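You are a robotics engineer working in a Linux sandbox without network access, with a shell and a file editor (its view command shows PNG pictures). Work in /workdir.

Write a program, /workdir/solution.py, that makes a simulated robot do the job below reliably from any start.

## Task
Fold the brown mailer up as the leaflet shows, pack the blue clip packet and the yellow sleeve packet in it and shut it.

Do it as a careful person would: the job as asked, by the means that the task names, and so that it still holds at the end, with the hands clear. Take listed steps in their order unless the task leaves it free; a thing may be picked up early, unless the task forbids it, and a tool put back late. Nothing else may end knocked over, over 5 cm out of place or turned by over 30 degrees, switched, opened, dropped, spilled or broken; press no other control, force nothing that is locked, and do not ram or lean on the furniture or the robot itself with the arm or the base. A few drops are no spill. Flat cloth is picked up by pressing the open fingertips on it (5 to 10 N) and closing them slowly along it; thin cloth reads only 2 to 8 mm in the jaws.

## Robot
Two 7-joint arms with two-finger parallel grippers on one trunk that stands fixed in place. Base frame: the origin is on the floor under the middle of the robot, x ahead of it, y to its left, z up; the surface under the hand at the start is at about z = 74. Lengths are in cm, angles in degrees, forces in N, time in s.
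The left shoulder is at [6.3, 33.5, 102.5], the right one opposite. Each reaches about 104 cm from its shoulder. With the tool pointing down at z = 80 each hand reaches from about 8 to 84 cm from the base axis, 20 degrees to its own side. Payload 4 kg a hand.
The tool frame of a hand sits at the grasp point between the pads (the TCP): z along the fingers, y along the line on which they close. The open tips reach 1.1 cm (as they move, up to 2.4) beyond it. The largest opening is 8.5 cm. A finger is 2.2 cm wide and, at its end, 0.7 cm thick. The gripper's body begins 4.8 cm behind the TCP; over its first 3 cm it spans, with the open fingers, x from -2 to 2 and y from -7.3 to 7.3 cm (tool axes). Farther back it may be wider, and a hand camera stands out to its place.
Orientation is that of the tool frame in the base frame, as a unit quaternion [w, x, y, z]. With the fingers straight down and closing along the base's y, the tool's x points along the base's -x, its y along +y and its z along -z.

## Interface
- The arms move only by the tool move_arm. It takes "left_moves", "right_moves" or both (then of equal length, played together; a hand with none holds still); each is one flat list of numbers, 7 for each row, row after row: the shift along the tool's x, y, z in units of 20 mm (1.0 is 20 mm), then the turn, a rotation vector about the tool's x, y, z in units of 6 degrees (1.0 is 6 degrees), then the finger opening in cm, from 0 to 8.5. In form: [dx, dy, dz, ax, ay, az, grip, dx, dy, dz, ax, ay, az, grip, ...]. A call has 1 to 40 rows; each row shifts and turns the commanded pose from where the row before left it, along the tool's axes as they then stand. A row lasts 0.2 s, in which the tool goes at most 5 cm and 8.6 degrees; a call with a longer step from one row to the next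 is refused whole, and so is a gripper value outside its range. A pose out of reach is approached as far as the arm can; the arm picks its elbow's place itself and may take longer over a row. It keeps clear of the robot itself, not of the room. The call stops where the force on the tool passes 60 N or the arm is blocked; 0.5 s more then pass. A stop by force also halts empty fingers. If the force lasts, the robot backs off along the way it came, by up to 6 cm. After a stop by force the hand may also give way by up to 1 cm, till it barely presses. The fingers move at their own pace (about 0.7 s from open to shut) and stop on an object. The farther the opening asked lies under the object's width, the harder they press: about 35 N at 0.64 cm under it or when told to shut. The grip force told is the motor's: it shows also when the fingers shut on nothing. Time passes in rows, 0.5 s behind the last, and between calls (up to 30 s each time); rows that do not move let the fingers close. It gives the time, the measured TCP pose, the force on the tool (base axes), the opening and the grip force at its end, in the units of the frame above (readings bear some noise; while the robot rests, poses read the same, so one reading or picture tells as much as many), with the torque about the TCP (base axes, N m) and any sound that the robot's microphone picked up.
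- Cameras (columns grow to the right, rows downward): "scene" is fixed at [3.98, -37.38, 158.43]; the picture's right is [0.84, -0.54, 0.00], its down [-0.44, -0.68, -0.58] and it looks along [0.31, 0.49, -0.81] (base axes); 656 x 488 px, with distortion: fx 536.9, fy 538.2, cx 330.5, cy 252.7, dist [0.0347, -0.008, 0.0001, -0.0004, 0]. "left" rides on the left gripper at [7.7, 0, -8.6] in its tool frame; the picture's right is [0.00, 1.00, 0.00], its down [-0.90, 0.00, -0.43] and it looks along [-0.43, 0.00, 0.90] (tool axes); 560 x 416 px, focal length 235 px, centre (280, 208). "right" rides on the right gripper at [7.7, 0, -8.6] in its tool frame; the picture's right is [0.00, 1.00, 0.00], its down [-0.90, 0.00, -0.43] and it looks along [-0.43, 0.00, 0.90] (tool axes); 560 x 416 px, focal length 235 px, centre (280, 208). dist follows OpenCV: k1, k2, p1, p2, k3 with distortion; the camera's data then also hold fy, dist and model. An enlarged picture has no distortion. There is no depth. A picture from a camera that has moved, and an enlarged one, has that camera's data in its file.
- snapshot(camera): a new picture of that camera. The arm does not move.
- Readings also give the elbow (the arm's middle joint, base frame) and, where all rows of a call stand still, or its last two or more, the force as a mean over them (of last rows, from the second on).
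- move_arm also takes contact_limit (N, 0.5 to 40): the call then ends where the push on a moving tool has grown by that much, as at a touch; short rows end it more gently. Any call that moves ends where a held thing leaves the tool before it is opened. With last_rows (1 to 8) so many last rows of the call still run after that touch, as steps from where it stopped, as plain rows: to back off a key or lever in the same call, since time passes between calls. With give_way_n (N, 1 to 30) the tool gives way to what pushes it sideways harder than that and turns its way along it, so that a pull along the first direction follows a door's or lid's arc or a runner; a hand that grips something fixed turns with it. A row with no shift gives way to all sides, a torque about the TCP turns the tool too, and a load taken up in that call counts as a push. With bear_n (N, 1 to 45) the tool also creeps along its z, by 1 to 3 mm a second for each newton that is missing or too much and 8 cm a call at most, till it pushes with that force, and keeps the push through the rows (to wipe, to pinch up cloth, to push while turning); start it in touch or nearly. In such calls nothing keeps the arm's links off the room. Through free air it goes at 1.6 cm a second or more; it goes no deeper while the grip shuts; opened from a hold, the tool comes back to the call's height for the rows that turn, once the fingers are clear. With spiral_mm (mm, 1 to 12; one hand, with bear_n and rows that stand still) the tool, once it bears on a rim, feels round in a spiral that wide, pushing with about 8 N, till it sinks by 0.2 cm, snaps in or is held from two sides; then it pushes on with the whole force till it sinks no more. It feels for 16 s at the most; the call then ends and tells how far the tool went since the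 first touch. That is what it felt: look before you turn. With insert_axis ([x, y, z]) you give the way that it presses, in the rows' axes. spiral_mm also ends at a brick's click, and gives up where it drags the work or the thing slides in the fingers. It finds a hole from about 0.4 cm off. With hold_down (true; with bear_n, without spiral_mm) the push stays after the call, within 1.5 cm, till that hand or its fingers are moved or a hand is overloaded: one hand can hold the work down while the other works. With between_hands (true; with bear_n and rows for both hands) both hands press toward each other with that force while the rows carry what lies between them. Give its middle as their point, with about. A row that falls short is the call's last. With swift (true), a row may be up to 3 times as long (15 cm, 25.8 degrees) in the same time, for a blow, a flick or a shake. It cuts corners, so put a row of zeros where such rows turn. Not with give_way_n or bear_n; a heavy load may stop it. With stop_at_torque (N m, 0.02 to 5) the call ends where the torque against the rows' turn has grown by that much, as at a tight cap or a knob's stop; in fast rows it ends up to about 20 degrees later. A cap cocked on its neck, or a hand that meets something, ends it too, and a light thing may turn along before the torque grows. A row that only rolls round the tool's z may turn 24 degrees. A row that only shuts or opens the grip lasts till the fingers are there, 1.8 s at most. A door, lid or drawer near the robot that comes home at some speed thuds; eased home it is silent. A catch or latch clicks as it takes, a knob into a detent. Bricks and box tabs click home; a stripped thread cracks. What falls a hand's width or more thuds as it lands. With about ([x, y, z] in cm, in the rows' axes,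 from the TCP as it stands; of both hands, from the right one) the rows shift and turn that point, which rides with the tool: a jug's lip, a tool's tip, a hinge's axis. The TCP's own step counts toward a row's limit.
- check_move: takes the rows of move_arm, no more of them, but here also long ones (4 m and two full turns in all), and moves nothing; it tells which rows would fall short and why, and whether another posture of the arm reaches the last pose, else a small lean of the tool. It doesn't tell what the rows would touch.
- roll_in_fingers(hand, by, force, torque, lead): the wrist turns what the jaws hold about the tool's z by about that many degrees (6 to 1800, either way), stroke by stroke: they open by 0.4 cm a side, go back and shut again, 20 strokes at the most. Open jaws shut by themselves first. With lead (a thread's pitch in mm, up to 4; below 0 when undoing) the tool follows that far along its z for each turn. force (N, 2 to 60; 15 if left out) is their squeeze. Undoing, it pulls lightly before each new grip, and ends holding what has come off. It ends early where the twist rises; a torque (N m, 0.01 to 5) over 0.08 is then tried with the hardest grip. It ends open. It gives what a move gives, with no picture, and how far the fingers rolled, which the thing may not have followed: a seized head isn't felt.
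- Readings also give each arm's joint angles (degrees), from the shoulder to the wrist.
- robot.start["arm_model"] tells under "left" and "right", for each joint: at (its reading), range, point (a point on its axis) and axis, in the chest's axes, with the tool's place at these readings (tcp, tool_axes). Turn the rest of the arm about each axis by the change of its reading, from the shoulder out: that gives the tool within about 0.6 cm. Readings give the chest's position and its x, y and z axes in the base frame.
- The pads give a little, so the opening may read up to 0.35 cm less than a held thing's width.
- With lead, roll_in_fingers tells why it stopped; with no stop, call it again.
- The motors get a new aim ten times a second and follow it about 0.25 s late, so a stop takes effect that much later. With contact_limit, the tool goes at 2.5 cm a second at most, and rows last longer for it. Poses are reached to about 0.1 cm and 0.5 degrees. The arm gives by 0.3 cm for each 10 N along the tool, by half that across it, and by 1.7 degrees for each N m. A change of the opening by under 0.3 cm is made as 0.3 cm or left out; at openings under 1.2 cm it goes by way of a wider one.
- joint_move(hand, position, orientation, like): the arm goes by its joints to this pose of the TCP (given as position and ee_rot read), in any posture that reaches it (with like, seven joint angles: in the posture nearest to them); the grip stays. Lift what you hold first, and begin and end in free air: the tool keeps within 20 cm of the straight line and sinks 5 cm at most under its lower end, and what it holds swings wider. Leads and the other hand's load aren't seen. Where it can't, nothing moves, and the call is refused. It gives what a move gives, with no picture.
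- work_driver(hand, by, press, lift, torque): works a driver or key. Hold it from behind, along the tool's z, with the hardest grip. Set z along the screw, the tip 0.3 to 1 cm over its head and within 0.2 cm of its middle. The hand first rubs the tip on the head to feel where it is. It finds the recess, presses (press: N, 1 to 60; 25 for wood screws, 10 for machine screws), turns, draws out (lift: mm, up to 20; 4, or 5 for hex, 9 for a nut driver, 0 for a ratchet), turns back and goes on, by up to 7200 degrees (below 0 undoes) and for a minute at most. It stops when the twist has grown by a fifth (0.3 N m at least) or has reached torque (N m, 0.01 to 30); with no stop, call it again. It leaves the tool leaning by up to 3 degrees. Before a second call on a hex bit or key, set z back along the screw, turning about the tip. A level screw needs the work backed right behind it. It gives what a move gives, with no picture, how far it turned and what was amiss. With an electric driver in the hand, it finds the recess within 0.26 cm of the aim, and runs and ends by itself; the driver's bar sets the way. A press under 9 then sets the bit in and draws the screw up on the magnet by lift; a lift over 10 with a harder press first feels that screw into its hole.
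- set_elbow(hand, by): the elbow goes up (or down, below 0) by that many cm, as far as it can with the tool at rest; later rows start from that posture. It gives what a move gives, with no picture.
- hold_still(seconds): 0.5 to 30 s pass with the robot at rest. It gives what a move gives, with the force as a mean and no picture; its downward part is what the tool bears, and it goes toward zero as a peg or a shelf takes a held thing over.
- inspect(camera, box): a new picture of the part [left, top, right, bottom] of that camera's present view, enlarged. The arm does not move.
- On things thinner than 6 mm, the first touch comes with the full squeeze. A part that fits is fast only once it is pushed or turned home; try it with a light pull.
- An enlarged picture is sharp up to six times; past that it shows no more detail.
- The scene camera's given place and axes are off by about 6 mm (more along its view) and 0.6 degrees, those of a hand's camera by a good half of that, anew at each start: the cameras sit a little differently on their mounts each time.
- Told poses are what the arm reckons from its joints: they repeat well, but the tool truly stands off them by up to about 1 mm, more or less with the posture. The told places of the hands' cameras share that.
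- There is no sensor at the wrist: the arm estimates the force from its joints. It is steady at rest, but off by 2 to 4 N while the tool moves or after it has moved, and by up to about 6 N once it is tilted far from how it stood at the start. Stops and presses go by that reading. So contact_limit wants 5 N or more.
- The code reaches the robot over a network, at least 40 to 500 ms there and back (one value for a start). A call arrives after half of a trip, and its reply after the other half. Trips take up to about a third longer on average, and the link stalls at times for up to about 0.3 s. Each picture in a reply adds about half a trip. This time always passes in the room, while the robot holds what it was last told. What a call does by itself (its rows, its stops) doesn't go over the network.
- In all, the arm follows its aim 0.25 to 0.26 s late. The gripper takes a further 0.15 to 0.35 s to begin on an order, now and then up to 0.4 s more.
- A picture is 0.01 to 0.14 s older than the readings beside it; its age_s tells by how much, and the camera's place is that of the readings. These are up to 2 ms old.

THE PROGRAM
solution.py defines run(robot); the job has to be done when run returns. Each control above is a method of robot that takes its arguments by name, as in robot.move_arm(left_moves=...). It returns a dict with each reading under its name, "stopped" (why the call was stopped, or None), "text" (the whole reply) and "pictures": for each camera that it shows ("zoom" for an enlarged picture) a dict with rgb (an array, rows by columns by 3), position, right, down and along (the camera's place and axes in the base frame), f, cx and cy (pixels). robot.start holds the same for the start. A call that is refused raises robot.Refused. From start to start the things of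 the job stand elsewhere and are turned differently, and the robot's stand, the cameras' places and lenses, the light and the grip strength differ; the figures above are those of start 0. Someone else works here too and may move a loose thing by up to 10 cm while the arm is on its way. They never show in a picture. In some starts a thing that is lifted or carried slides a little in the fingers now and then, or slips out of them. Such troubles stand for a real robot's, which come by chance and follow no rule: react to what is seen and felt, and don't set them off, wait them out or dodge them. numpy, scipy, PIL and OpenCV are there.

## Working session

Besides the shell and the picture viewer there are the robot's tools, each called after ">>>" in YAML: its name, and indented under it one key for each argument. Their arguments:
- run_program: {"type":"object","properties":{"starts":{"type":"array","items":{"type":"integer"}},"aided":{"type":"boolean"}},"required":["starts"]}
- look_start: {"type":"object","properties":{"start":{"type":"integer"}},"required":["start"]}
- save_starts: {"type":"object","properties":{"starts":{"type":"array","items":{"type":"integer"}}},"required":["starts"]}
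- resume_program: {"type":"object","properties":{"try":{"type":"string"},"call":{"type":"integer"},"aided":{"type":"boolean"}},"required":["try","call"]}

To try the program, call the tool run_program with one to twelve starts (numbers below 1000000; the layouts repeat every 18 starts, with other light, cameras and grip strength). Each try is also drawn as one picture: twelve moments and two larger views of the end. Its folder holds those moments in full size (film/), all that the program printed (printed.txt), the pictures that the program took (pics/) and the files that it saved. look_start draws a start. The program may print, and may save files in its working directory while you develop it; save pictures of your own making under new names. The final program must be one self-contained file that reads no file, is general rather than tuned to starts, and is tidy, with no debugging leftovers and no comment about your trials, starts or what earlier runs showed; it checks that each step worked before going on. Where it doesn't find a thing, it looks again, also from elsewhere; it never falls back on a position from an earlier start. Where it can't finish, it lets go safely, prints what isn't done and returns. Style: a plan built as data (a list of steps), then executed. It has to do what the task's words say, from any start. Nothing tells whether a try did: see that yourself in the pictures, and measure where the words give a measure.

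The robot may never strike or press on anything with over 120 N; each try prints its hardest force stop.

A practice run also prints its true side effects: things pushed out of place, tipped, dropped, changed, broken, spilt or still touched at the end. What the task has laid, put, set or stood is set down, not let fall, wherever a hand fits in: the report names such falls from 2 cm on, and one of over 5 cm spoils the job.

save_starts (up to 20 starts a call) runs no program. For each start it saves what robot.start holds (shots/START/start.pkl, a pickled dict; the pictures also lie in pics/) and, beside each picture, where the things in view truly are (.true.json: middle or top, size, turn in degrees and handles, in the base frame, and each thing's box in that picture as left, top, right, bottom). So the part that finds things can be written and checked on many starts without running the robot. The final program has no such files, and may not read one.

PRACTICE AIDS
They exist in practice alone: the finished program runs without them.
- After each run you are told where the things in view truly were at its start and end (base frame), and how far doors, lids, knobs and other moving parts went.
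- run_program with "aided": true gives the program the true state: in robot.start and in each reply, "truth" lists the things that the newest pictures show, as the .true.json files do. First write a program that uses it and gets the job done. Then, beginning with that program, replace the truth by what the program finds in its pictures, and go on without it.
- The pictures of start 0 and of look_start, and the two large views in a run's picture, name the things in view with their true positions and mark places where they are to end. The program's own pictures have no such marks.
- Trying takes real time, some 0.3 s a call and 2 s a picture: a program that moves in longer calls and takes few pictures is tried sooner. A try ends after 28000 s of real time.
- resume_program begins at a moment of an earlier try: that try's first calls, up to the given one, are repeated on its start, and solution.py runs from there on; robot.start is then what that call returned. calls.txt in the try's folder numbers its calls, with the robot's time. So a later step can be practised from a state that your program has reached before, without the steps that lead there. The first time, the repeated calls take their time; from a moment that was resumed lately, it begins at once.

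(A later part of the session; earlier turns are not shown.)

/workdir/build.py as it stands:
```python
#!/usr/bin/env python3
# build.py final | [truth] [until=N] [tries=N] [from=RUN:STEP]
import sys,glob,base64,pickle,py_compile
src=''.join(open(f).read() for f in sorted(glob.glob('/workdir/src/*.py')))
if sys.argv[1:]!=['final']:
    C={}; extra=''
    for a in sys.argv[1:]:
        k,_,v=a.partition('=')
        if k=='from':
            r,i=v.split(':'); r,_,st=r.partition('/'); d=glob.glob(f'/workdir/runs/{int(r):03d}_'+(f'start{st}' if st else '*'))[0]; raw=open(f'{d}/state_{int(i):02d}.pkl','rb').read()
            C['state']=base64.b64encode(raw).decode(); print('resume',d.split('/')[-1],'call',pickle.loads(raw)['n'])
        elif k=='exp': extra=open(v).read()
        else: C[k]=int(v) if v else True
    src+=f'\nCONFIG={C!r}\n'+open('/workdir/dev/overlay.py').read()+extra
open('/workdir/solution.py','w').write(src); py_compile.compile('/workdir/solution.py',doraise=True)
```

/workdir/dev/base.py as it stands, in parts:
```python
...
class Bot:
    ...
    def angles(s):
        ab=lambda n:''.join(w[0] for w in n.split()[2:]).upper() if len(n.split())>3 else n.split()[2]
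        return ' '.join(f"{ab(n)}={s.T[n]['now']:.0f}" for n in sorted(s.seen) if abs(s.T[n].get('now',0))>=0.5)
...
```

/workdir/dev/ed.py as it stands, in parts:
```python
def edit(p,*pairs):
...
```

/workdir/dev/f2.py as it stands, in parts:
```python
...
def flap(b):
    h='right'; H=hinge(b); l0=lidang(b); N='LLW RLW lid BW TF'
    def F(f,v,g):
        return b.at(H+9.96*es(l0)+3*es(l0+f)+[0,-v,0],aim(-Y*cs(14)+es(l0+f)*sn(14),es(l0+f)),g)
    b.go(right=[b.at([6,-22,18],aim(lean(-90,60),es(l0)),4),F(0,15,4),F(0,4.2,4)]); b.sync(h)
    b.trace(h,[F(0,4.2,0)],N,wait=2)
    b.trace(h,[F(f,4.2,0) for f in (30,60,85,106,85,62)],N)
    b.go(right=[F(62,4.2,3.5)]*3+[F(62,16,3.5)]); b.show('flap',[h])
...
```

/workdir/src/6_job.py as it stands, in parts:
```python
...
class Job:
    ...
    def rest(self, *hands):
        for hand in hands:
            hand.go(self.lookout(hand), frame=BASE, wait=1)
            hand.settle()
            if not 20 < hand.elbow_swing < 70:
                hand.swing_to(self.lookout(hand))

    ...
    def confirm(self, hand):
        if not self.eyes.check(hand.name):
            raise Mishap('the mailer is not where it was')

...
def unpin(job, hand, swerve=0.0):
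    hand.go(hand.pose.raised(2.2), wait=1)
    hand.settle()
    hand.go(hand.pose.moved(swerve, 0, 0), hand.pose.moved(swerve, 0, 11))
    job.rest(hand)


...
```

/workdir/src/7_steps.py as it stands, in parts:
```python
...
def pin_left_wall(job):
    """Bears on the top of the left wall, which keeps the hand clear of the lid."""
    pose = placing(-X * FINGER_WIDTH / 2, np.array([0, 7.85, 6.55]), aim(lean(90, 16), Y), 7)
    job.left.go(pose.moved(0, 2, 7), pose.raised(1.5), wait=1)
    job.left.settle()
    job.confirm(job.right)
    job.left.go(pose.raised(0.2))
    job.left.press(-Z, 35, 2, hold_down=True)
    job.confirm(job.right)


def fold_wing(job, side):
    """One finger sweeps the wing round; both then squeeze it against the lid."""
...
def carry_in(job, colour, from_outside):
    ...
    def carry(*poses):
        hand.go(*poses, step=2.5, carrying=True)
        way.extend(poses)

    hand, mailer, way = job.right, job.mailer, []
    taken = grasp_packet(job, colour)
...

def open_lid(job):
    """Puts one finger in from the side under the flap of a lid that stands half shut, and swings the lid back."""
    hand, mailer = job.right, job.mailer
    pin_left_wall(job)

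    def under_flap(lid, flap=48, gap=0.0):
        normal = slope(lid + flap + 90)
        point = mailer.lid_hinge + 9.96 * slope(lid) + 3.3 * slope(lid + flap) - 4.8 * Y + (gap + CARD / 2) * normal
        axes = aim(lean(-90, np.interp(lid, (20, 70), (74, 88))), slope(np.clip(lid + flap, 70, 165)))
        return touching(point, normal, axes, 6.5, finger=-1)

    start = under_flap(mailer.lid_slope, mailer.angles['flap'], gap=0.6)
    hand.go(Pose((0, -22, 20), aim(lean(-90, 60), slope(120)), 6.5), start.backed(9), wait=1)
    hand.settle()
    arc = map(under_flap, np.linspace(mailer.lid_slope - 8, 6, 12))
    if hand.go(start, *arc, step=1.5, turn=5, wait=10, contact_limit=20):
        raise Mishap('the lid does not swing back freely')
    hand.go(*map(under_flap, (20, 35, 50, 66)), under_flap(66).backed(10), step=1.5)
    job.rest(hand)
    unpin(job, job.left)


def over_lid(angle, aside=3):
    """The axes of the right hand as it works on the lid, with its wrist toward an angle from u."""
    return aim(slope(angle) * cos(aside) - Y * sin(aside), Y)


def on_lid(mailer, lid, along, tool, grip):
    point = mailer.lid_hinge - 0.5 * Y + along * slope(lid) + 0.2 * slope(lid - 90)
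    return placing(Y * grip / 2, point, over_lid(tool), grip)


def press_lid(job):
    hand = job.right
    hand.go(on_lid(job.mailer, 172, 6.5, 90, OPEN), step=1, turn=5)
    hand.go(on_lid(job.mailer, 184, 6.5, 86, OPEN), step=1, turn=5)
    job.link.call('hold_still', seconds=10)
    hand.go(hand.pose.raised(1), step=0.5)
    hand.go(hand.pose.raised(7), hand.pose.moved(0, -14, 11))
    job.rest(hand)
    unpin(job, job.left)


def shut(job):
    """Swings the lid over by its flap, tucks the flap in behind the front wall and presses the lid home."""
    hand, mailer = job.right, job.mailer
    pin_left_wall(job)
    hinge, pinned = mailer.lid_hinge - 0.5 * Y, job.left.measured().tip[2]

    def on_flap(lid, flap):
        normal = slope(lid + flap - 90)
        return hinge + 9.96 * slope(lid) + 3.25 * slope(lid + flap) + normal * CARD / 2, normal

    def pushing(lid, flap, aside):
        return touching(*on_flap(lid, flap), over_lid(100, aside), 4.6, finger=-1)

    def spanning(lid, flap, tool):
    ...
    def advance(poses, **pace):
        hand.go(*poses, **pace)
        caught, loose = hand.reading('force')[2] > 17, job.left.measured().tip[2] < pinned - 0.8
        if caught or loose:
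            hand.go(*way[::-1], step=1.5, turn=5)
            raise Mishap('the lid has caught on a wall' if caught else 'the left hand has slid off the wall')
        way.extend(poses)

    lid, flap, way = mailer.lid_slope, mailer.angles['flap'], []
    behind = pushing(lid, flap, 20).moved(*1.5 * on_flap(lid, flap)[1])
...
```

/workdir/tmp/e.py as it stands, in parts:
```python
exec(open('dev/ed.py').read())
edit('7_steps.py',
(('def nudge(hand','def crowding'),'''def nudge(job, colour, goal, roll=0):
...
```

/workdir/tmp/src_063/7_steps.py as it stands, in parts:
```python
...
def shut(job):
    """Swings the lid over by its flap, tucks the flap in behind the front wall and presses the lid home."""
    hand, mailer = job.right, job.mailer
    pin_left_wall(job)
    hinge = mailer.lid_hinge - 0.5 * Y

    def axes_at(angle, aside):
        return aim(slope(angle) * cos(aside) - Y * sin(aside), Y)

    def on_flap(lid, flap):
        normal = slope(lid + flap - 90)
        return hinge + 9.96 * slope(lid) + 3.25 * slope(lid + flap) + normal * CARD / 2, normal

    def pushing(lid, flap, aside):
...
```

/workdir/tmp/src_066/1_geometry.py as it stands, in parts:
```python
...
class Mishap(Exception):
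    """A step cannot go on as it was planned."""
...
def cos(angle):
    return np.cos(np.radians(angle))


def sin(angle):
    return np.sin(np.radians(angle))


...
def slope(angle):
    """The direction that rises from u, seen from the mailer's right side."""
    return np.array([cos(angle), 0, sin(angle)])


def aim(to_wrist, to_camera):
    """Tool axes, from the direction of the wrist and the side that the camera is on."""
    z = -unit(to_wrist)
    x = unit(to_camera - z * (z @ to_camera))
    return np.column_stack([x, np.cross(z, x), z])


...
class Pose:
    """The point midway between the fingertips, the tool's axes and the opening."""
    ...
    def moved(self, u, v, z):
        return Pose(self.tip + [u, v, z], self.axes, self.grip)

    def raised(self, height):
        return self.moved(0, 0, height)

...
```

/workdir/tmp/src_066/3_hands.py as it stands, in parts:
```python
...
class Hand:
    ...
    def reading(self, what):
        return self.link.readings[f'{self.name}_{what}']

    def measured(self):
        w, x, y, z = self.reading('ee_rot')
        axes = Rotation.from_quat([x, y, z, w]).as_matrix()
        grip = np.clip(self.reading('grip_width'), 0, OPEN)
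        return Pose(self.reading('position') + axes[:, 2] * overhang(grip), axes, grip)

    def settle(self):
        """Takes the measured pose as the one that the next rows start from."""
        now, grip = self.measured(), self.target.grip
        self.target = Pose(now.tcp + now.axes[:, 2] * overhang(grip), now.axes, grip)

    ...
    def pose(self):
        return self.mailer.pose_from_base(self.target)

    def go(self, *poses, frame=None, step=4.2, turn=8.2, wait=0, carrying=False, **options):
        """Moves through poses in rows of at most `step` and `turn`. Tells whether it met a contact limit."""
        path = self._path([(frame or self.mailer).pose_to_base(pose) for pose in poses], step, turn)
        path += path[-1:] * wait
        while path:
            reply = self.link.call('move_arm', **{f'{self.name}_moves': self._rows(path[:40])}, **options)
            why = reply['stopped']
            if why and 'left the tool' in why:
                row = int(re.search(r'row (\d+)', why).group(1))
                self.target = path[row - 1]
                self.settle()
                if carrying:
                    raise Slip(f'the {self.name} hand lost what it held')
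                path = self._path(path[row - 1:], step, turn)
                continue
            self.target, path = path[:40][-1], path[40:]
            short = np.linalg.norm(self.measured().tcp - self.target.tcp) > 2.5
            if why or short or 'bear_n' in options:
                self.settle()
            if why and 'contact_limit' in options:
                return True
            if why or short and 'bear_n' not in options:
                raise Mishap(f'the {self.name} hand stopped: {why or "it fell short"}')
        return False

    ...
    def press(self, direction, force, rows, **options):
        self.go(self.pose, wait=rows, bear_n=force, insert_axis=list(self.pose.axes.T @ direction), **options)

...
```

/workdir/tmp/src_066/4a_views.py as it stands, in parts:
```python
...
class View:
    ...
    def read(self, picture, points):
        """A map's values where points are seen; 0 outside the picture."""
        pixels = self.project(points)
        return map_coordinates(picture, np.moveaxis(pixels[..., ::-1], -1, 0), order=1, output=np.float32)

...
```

>>> resume_program:
  try: "063_start64"
  call: 280
  aided: true

```text
start 64: the program ran to its end; ended at 977 s after 177 calls; force stops 0; side effects: none; picture: runs/071_start64/film.png
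truly, at the start (base frame, cm): brown mailer middle [39.0, 18.7, 74.1], turned -91.0 degrees; blue clip packet middle [45.9, -17.6, 76.2], turned -109.0 degrees; brown mailer inside top [39.4, 18.6, 74.3], turned -91.0 degrees; yellow sleeve packet middle [37.4, -14.7, 76.2], turned -109.0 degrees; brown mailer left lid wing middle [55.2, 28.3, 74.1], turned to 0.0 degrees (shut 90.0, open 0.0); brown mailer left back ear middle [47.1, 29.3, 74.1], turned to 0.0 degrees (shut 90.0, open 0.0); spares work board middle [40.7, -15.8, 74.7], turned -109.0 degrees; brown mailer left wall top middle [39.2, 33.7, 74.1], turned to -0.0 degrees (shut 90.0, open 0.0); brown mailer left inner wall middle [39.3, 36.9, 74.1], turned to -0.0 degrees (shut 90.0, open 0.0); brown mailer left outer wall middle [39.2, 30.5, 74.1], turned to -0.0 degrees (shut 90.0, open 0.0); brown mailer lid middle [55.1, 18.4, 74.1], turned to -0.0 degrees (shut 90.0, open 0.0); brown mailer back wall middle [47.2, 18.5, 74.1], turned to -0.0 degrees (shut 90.0, open 0.0); brown mailer tuck flap middle [62.6, 18.3, 74.1], turned to -0.0 degrees (shut 90.0, open 0.0); brown mailer right inner wall middle [38.8, 0.4, 74.1], turned to -0.0 degrees (shut 90.0, open 0.0); brown mailer left front ear middle [31.2, 29.5, 74.1], turned to -0.0 degrees (shut 90.0, open 0.0); brown mailer right wall top middle [38.8, 3.6, 74.1], turned to -0.0 degrees (shut 90.0, open 0.0)
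truly, at the end (base frame, cm): brown mailer middle [55.0, 30.7, 74.1], turned -10.0 degrees; blue clip packet middle [51.0, 30.8, 75.1], turned 81.0 degrees; brown mailer inside top [55.1, 31.1, 74.3], turned -10.0 degrees; yellow sleeve packet middle [57.4, 29.5, 75.1], turned 81.0 degrees; brown mailer tuck flap middle [54.2, 25.9, 86.3], turned to 53.4 degrees (shut 90.0, open 0.0); brown mailer lid middle [55.3, 32.1, 83.4], turned to 46.8 degrees (shut 90.0, open 0.0); brown mailer left lid wing middle [47.8, 31.9, 81.9], turned to 99.3 degrees (shut 90.0, open 0.0); brown mailer left wall top middle [46.6, 32.1, 80.0], turned to 90.5 degrees (shut 90.0, open 0.0); brown mailer back wall middle [55.9, 35.8, 77.1], turned to 90.8 degrees (shut 90.0, open 0.0); brown mailer right lid wing middle [62.3, 29.4, 81.9], turned to 99.6 degrees (shut 90.0, open 0.0); brown mailer left inner wall middle [47.0, 32.1, 77.2], turned to 88.8 degrees (shut 90.0, open 0.0); brown mailer left outer wall middle [46.3, 32.2, 77.1], turned to 89.5 degrees (shut 90.0, open 0.0); mailer leaflet middle [78.5, 6.9, 87.3], turned -89.0 degrees; brown mailer right wall top middle [63.4, 29.3, 80.0], turned to 90.7 degrees (shut 90.0, open 0.0); brown mailer front wall middle [54.2, 25.7, 77.1], turned to 90.6 degrees (shut 90.0, open 0.0); brown mailer right inner wall middle [63.1, 29.4, 77.2], turned to 88.6 degrees (shut 90.0, open 0.0)
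truly, parts that move: brown mailer left lid wing turns from 90 (shut) to 0 (open) degrees: 0 at the start, 0 to 99.3 on the way, 99.3 at the end; brown mailer left back ear turns from 90 (shut) to 0 (open) degrees: 0 at the start, 0 to 0 on the way, 0 at the end; brown mailer left wall top turns from 90 (shut) to 0 (open) degrees: -0 at the start, -0 to 94.2 on the way, 90.5 at the end; brown mailer left inner wall turns from 90 (shut) to 0 (open) degrees: -0 at the start, -0 to 88.9 on the way, 88.8 at the end; brown mailer left outer wall turns from 90 (shut) to 0 (open) degrees: -0 at the start, -0 to 90.4 on the way, 89.5 at the end; brown mailer lid turns from 90 (shut) to 0 (open) degrees: -0 at the start, -39.8 to 79.9 on the way, 46.8 at the end; brown mailer back wall turns from 90 (shut) to 0 (open) degrees: -0 at the start, -0 to 91.3 on the way, 90.8 at the end; brown mailer tuck flap turns from 90 (shut) to 0 (open) degrees: -0 at the start, -0 to 61.1 on the way, 53.4 at the end
Could not open the lid again this time: the left hand stopped: it fell short
Could not open the lid again this time: the right hand stopped: it fell short
While drawing back: the right hand stopped: it fell short
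While drawing back: the right hand stopped: it fell short
Could not make room for the lid this time: the mailer is not where it was
Could not make room for the lid this time: the mailer is not where it was
While drawing back: the right hand stopped: it fell short
While drawing back: the right hand stopped: it fell short
Could not put the blue packet straight this time: the right hand stopped: it fell short
While drawing back: the right hand stopped: it fell short
While drawing back: the right hand stopped: it fell short
Could not put the blue packet straight this time: the right hand stopped: it fell short
While drawing back: the right hand stopped: it fell short
While drawing back: the right hand stopped: it fell short
Could not put the yellow packet straight this time: the right hand stopped: it fell short
While drawing back: the right hand stopped: it fell short
While drawing back: the right hand stopped: it fell short
Could not put the yellow packet straight this time: the right hand stopped: it fell short
While drawing back: the right hand stopped: it fell short
Could not shut the lid this time: the right hand stopped: it fell short
Not done: shut the lid; press the lid home
```

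```bash
cd /workdir; awk '/try 1 open the lid/,/try 2 open the lid/' runs/071*/log.txt | grep -v snap | sed -E 's/ (FR|lfe|lw|lo|lt|li|rt|ri|ro|rbe|lbe|rfe)=[0-9]*//g' | cut -c1-185 | head -14
```

```text
# try 1 open the lid again at (42.3,20.4,6.3) BA=91 LI=44 FL=52 rw=100
336 move t710 l15 (-0.10,8.85,7.75) F(1,1,-0) w6.9/0 q(122,31,-87) s15 M(0.1,0.0)y-0 BA=91 LI=44 FL=53 rw=100
~ @337 check True 0.1s d(0.0,0.1,-0.0) q1.00 err(-0.11,0.10,-0.12) 
338 move t711 l1 (0.01,8.98,6.35) F(1,-0,-1) w6.9/0 q(123,28,-86) s15 M(0.1,-0.1)y-0 BA=91 LI=44 FL=53 rw=100
339 move t713 l3 (0.06,8.92,5.95) F(-4,-1,30) w7.1/13 q(123,27,-86) s15 M(0.1,-0.1)y-0 BA=91 LI=44 FL=53 rw=100
~ @340 check True 0.1s d(0.0,0.0,-0.1) q1.00 err(-0.11,0.10,-0.18) 
341 move t718 Hl(8.89,5.94)36 r16 (-4.08,-13.70,14.66) F(2,-8,-5) w6.5/0 q(114,16,158) s98 M(0.1,-0.1)y-0 BA=91 LI=44 FL=53 rw=100
342 move t727 Hl(9.07,3.76)8 r40 (4.28,-4.64,20.44) F(2,-7,-5) w6.5/0 q(98,16,137) s95 M(3.8,-1.5)y29t16 BA=89 LI=35 FL=40 rw=100 STOP stopped in row 18 (left hand): the held thing left
343 move t738 Hl(8.96,3.27)0 r32 (19.67,-5.14,8.99) F(3,-6,-2) w6.5/0 q(59,41,83) s70 M(9.6,-0.4)y55 BA=89 LI=38 FL=43 rw=100
344 move t743 Hl(8.96,3.27)0 r18 (10.65,-14.75,19.97) F(4,-7,-3) w6.5/0 q(87,35,121) s89 M(4.8,-1.8)y24 BA=90 LI=37 FL=44 rw=100
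345 move t746 Hl(8.96,3.27)-0 r11 (2.30,-17.24,26.82) F(3,-3,-1) w8.5/0 q(95,46,128) s56 M(4.8,-1.8)y24 BA=90 LI=37 FL=44 rw=100
346 move t747 l2 (0.07,8.95,5.46) F(-0,1,0) w7.0/0 q(124,26,-86) s15 M(4.8,-1.8)y24 BA=90 LI=37 FL=44 rw=100
! Could not open the lid again this time: the left hand stopped: it fell short
347 move t748 Hl(8.96,5.44)0 r2 (2.29,-17.26,26.81) F(3,-3,-1) w8.5/0 q(95,46,128) s56 M(4.8,-1.8)y24 BA=90 LI=37 FL=44 rw=100
```

```bash
cd /workdir && python3 - <<'EOF'
exec(open('dev/ed.py').read())
edit('3_hands.py',
("""                self.settle()
                if carrying:
""","""                self.settle()
                if f'{self.name} hand' not in why:
                    raise Mishap('the hand that holds the mailer has slid off')
                if carrying:
"""))
edit('7_steps.py',
("""    job.left.press(-Z, 35, 2, hold_down=True)
    job.confirm(job.right)
""","""    job.left.press(-Z, 35, 2, hold_down=True)
    if job.left.pose.tip[2] < 5.2:
        raise Mishap('the left hand has missed the wall')
    job.confirm(job.right)
"""),
(("def open_lid(job):","def on_lid("),
'''def over_lid(angle, aside=3):
    """The axes of the right hand as it works on the lid, with its wrist toward an angle from u."""
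    return aim(slope(angle) * cos(aside) - Y * sin(aside), Y)


def open_lid(job):
    """Swings a lid that stands half shut back by the edge of its flap."""
    hand, mailer = job.right, job.mailer
    pin_left_wall(job)

    def before_flap(lid, flap):
        edge, rise = mailer.lid_hinge + 9.96 * slope(lid) + 5.2 * slope(lid + flap), min(90, lid + flap)
        return Pose(edge - 2 * slope(rise) + 1.1 * slope(rise + 90), over_lid(100, 18))

    arc = [before_flap(*stage) for stage in np.linspace((mailer.lid_slope, mailer.angles['flap']), (10, 32), 14)]
    start = arc[0].moved(-1.4, 0, 0)
    hand.go(Pose((-6, -12, 26), start.axes), start.raised(8), start, wait=1)
    hand.settle()
    hand.go(*arc, step=1.5, wait=10)
    hand.go(*arc[:5:-1], arc[6].raised(5), arc[6].moved(0, -12, 7), step=1.5)
    job.rest(hand)
    unpin(job, job.left)


'''),
("""    hinge, pinned = mailer.lid_hinge - 0.5 * Y, job.left.measured().tip[2]
""","""    hinge = mailer.lid_hinge - 0.5 * Y
"""),
(("        hand.go(*poses, **pace)\n","        way.extend(poses)\n\n    lid, flap, way"),
"""        try:
            hand.go(*poses, **pace)
            if hand.reading('force')[2] > 17:
                raise Mishap('the lid has caught on a wall')
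        except Mishap:
            hand.go(*way[::-1], step=1.5, turn=5)
            raise
"""),
)
EOF
sed -n '/^def shut/,$p' src/7_steps.py | sed -n 18,50p; ./build.py from=63/64:13 exp=tmp/x_bad.py tries=1
```

```text
        return placing(-Y * grip / 2, point, over_lid(tool), grip)

    def advance(poses, **pace):
        try:
            hand.go(*poses, **pace)
            if hand.reading('force')[2] > 17:
                raise Mishap('the lid has caught on a wall')
        except Mishap:
            hand.go(*way[::-1], step=1.5, turn=5)
            raise
        way.extend(poses)

    lid, flap, way = mailer.lid_slope, mailer.angles['flap'], []
    behind = pushing(lid, flap, 20).moved(*1.5 * on_flap(lid, flap)[1])
    advance([Pose((5, -12, 26), behind.axes, behind.grip), behind.raised(5), behind], wait=1)
    hand.settle()
    advance([pushing(*stage) for stage in ((60, 62, 20), (80, 70, 18), (100, 72, 15), (118, 74, 10), (130, 82, 5))
             if stage[0] > lid], step=1, turn=5)
    advance([spanning(133, 100, 101)], step=0.7, turn=4, wait=1)
    hand.settle()
    for stage in ((133, 120, 104), (142, 120, 108), (149, 119, 112), (157, 112, 113)):
        advance([spanning(*stage)], step=0.7, turn=4)
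    hand.go(on_lid(mailer, 158, 5.8, 108, 6), step=1, turn=5)
    hand.go(on_lid(mailer, 163, 6.2, 97, 8), step=1, turn=5)
    press_lid(job)


def press_home(job):
    pin_left_wall(job)
    job.right.go(on_lid(job.mailer, 172, 6.5, 90, OPEN).raised(8))
    press_lid(job)
resume 063_start64 call 280
```

>>> resume_program:
  try: "063_start64"
  call: 280
  aided: true

```text
start 64: the program ran to its end; ended at 710 s after 57 calls; force stops 0; side effects: none; picture: runs/072_start64/film.png
truly, at the start (base frame, cm): brown mailer middle [39.0, 18.7, 74.1], turned -91.0 degrees; blue clip packet middle [45.9, -17.6, 76.2], turned -109.0 degrees; brown mailer inside top [39.4, 18.6, 74.3], turned -91.0 degrees; yellow sleeve packet middle [37.4, -14.7, 76.2], turned -109.0 degrees; brown mailer left lid wing middle [55.2, 28.3, 74.1], turned to 0.0 degrees (shut 90.0, open 0.0); brown mailer left back ear middle [47.1, 29.3, 74.1], turned to 0.0 degrees (shut 90.0, open 0.0); spares work board middle [40.7, -15.8, 74.7], turned -109.0 degrees; brown mailer left wall top middle [39.2, 33.7, 74.1], turned to -0.0 degrees (shut 90.0, open 0.0); brown mailer left inner wall middle [39.3, 36.9, 74.1], turned to -0.0 degrees (shut 90.0, open 0.0); brown mailer left outer wall middle [39.2, 30.5, 74.1], turned to -0.0 degrees (shut 90.0, open 0.0); brown mailer lid middle [55.1, 18.4, 74.1], turned to -0.0 degrees (shut 90.0, open 0.0); brown mailer back wall middle [47.2, 18.5, 74.1], turned to -0.0 degrees (shut 90.0, open 0.0); brown mailer tuck flap middle [62.6, 18.3, 74.1], turned to -0.0 degrees (shut 90.0, open 0.0); brown mailer right inner wall middle [38.8, 0.4, 74.1], turned to -0.0 degrees (shut 90.0, open 0.0); brown mailer left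 front ear middle [31.2, 29.5, 74.1], turned to -0.0 degrees (shut 90.0, open 0.0); brown mailer right wall top middle [38.8, 3.6, 74.1], turned to -0.0 degrees (shut 90.0, open 0.0)
truly, at the end (base frame, cm): brown mailer middle [42.4, 20.4, 74.1], turned -83.0 degrees; blue clip packet middle [41.7, 23.9, 75.1], turned 12.0 degrees; yellow sleeve packet middle [43.0, 17.2, 75.1], turned 6.0 degrees; brown mailer left lid wing middle [41.6, 27.7, 82.1], turned to 99.2 degrees (shut 90.0, open 0.0); brown mailer tuck flap middle [37.9, 19.9, 86.7], turned to 53.3 degrees (shut 90.0, open 0.0); brown mailer right lid wing middle [43.3, 13.1, 82.1], turned to 99.9 degrees (shut 90.0, open 0.0); brown mailer left wall top middle [41.4, 28.9, 80.0], turned to 93.9 degrees (shut 90.0, open 0.0); brown mailer right wall top middle [43.4, 12.0, 80.0], turned to 91.2 degrees (shut 90.0, open 0.0); brown mailer lid middle [44.0, 20.6, 83.6], turned to 44.2 degrees (shut 90.0, open 0.0); brown mailer left outer wall middle [41.4, 29.2, 77.1], turned to 89.6 degrees (shut 90.0, open 0.0); brown mailer left inner wall middle [41.5, 28.5, 77.1], turned to 85.4 degrees (shut 90.0, open 0.0); brown mailer right outer wall middle [43.4, 11.6, 77.1], turned to 89.5 degrees (shut 90.0, open 0.0); brown mailer front wall middle [37.3, 19.8, 77.1], turned to 89.6 degrees (shut 90.0, open 0.0); brown mailer back wall middle [47.5, 21.0, 77.1], turned to 90.7 degrees (shut 90.0, open 0.0); spares work board middle [40.7, -15.8, 74.7], turned -109.0 degrees; mailer leaflet middle [75.7, 7.6, 87.3], turned -96.0 degrees
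truly, parts that move: brown mailer left lid wing turns from 90 (shut) to 0 (open) degrees: 0 at the start, 0 to 99.2 on the way, 99.2 at the end; brown mailer left back ear turns from 90 (shut) to 0 (open) degrees: 0 at the start, 0 to 0 on the way, 0 at the end; brown mailer left wall top turns from 90 (shut) to 0 (open) degrees: -0 at the start, -0 to 94.2 on the way, 93.9 at the end; brown mailer left inner wall turns from 90 (shut) to 0 (open) degrees: -0 at the start, -0 to 85.4 on the way, 85.4 at the end; brown mailer left outer wall turns from 90 (shut) to 0 (open) degrees: -0 at the start, -0 to 90.4 on the way, 89.6 at the end; brown mailer lid turns from 90 (shut) to 0 (open) degrees: -0 at the start, -39.8 to 80.2 on the way, 44.2 at the end; brown mailer back wall turns from 90 (shut) to 0 (open) degrees: -0 at the start, -0 to 90.8 on the way, 90.7 at the end; brown mailer tuck flap turns from 90 (shut) to 0 (open) degrees: -0 at the start, -0 to 57.2 on the way, 53.3 at the end
Not done: shut the lid; press the lid home
```

```bash
cd /workdir && ./build.py from=63/64:13 exp=tmp/x_bad.py tries=2
```

```text
resume 063_start64 call 280
```

>>> resume_program:
  try: "063_start64"
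  call: 280
  aided: true

```text
start 64: the program ran to its end; ended at 1013 s after 204 calls; force stops 0; side effects: none; picture: runs/073_start64/film.png
truly, at the start (base frame, cm): brown mailer middle [39.0, 18.7, 74.1], turned -91.0 degrees; blue clip packet middle [45.9, -17.6, 76.2], turned -109.0 degrees; brown mailer inside top [39.4, 18.6, 74.3], turned -91.0 degrees; yellow sleeve packet middle [37.4, -14.7, 76.2], turned -109.0 degrees; brown mailer left lid wing middle [55.2, 28.3, 74.1], turned to 0.0 degrees (shut 90.0, open 0.0); brown mailer left back ear middle [47.1, 29.3, 74.1], turned to 0.0 degrees (shut 90.0, open 0.0); spares work board middle [40.7, -15.8, 74.7], turned -109.0 degrees; brown mailer left wall top middle [39.2, 33.7, 74.1], turned to -0.0 degrees (shut 90.0, open 0.0); brown mailer left inner wall middle [39.3, 36.9, 74.1], turned to -0.0 degrees (shut 90.0, open 0.0); brown mailer left outer wall middle [39.2, 30.5, 74.1], turned to -0.0 degrees (shut 90.0, open 0.0); brown mailer lid middle [55.1, 18.4, 74.1], turned to -0.0 degrees (shut 90.0, open 0.0); brown mailer back wall middle [47.2, 18.5, 74.1], turned to -0.0 degrees (shut 90.0, open 0.0); brown mailer tuck flap middle [62.6, 18.3, 74.1], turned to -0.0 degrees (shut 90.0, open 0.0); brown mailer right inner wall middle [38.8, 0.4, 74.1], turned to -0.0 degrees (shut 90.0, open 0.0); brown mailer left front ear middle [31.2, 29.5, 74.1], turned to -0.0 degrees (shut 90.0, open 0.0); brown mailer right wall top middle [38.8, 3.6, 74.1], turned to -0.0 degrees (shut 90.0, open 0.0)
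truly, at the end (base frame, cm): brown mailer middle [56.0, 31.5, 74.1], turned -18.0 degrees; blue clip packet middle [52.4, 31.7, 75.1], turned 72.0 degrees; yellow sleeve packet middle [59.4, 29.7, 75.1], turned 73.0 degrees; brown mailer tuck flap middle [54.2, 26.3, 85.2], turned to 53.7 degrees (shut 90.0, open 0.0); brown mailer left lid wing middle [48.9, 33.5, 81.3], turned to 98.8 degrees (shut 90.0, open 0.0); brown mailer lid middle [56.3, 32.4, 83.0], turned to 52.0 degrees (shut 90.0, open 0.0); brown mailer left wall top middle [47.9, 34.1, 80.0], turned to 93.4 degrees (shut 90.0, open 0.0); mailer leaflet middle [75.7, 7.6, 87.3], turned -96.0 degrees; brown mailer right lid wing middle [62.8, 28.9, 81.4], turned to 99.5 degrees (shut 90.0, open 0.0); brown mailer left outer wall middle [47.5, 34.2, 77.1], turned to 89.6 degrees (shut 90.0, open 0.0); brown mailer left inner wall middle [48.2, 34.0, 77.1], turned to 85.9 degrees (shut 90.0, open 0.0); brown mailer back wall middle [57.6, 36.3, 77.1], turned to 91.2 degrees (shut 90.0, open 0.0); brown mailer right wall top middle [64.0, 28.8, 80.1], turned to 90.1 degrees (shut 90.0, open 0.0); brown mailer front wall middle [54.3, 26.6, 77.1], turned to 90.5 degrees (shut 90.0, open 0.0); brown mailer right inner wall middle [63.7, 28.9, 77.2], turned to 89.2 degrees (shut 90.0, open 0.0); brown mailer right outer wall middle [64.4, 28.7, 77.1], turned to 89.5 degrees (shut 90.0, open 0.0)
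truly, parts that move: brown mailer left lid wing turns from 90 (shut) to 0 (open) degrees: 0 at the start, 0 to 102.1 on the way, 98.8 at the end; brown mailer left back ear turns from 90 (shut) to 0 (open) degrees: 0 at the start, 0 to 0 on the way, 0 at the end; brown mailer left wall top turns from 90 (shut) to 0 (open) degrees: -0 at the start, -0 to 94.1 on the way, 93.4 at the end; brown mailer left inner wall turns from 90 (shut) to 0 (open) degrees: -0 at the start, -0 to 87 on the way, 85.9 at the end; brown mailer left outer wall turns from 90 (shut) to 0 (open) degrees: -0 at the start, -0 to 90.4 on the way, 89.6 at the end; brown mailer lid turns from 90 (shut) to 0 (open) degrees: -0 at the start, -39.8 to 86 on the way, 52 at the end; brown mailer back wall turns from 90 (shut) to 0 (open) degrees: -0 at the start, -0 to 91.3 on the way, 91.2 at the end; brown mailer tuck flap turns from 90 (shut) to 0 (open) degrees: -0 at the start, -0 to 63.3 on the way, 53.7 at the end
Could not open the lid again this time: the hand that holds the mailer has slid off
Could not open the lid again this time: the hand that holds the mailer has slid off
Could not make room for the lid this time: the mailer is not where it was
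Could not put the blue packet straight this time: the right hand stopped: it fell short
While drawing back: the right hand stopped: it fell short
While drawing back: the right hand stopped: it fell short
Could not put the blue packet straight this time: the right hand stopped: it fell short
While drawing back: the right hand stopped: it fell short
While drawing back: the right hand stopped: it fell short
Could not put the yellow packet straight this time: the right hand stopped: it fell short
While drawing back: the right hand stopped: it fell short
While drawing back: the right hand stopped: it fell short
Could not put the yellow packet straight this time: the right hand stopped: it fell short
Could not make room for the lid this time: the mailer is not where it was
While drawing back: the right hand stopped: it fell short
While drawing back: the right hand stopped: it fell short
Could not make room for the lid this time: the right hand stopped: it fell short
While drawing back: the right hand stopped: it fell short
While drawing back: the right hand stopped: it fell short
Could not fold the right wing this time: the right hand stopped: it fell short
Could not shut the lid this time: the right hand stopped: it fell short
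Not done: shut the lid; press the lid home
```

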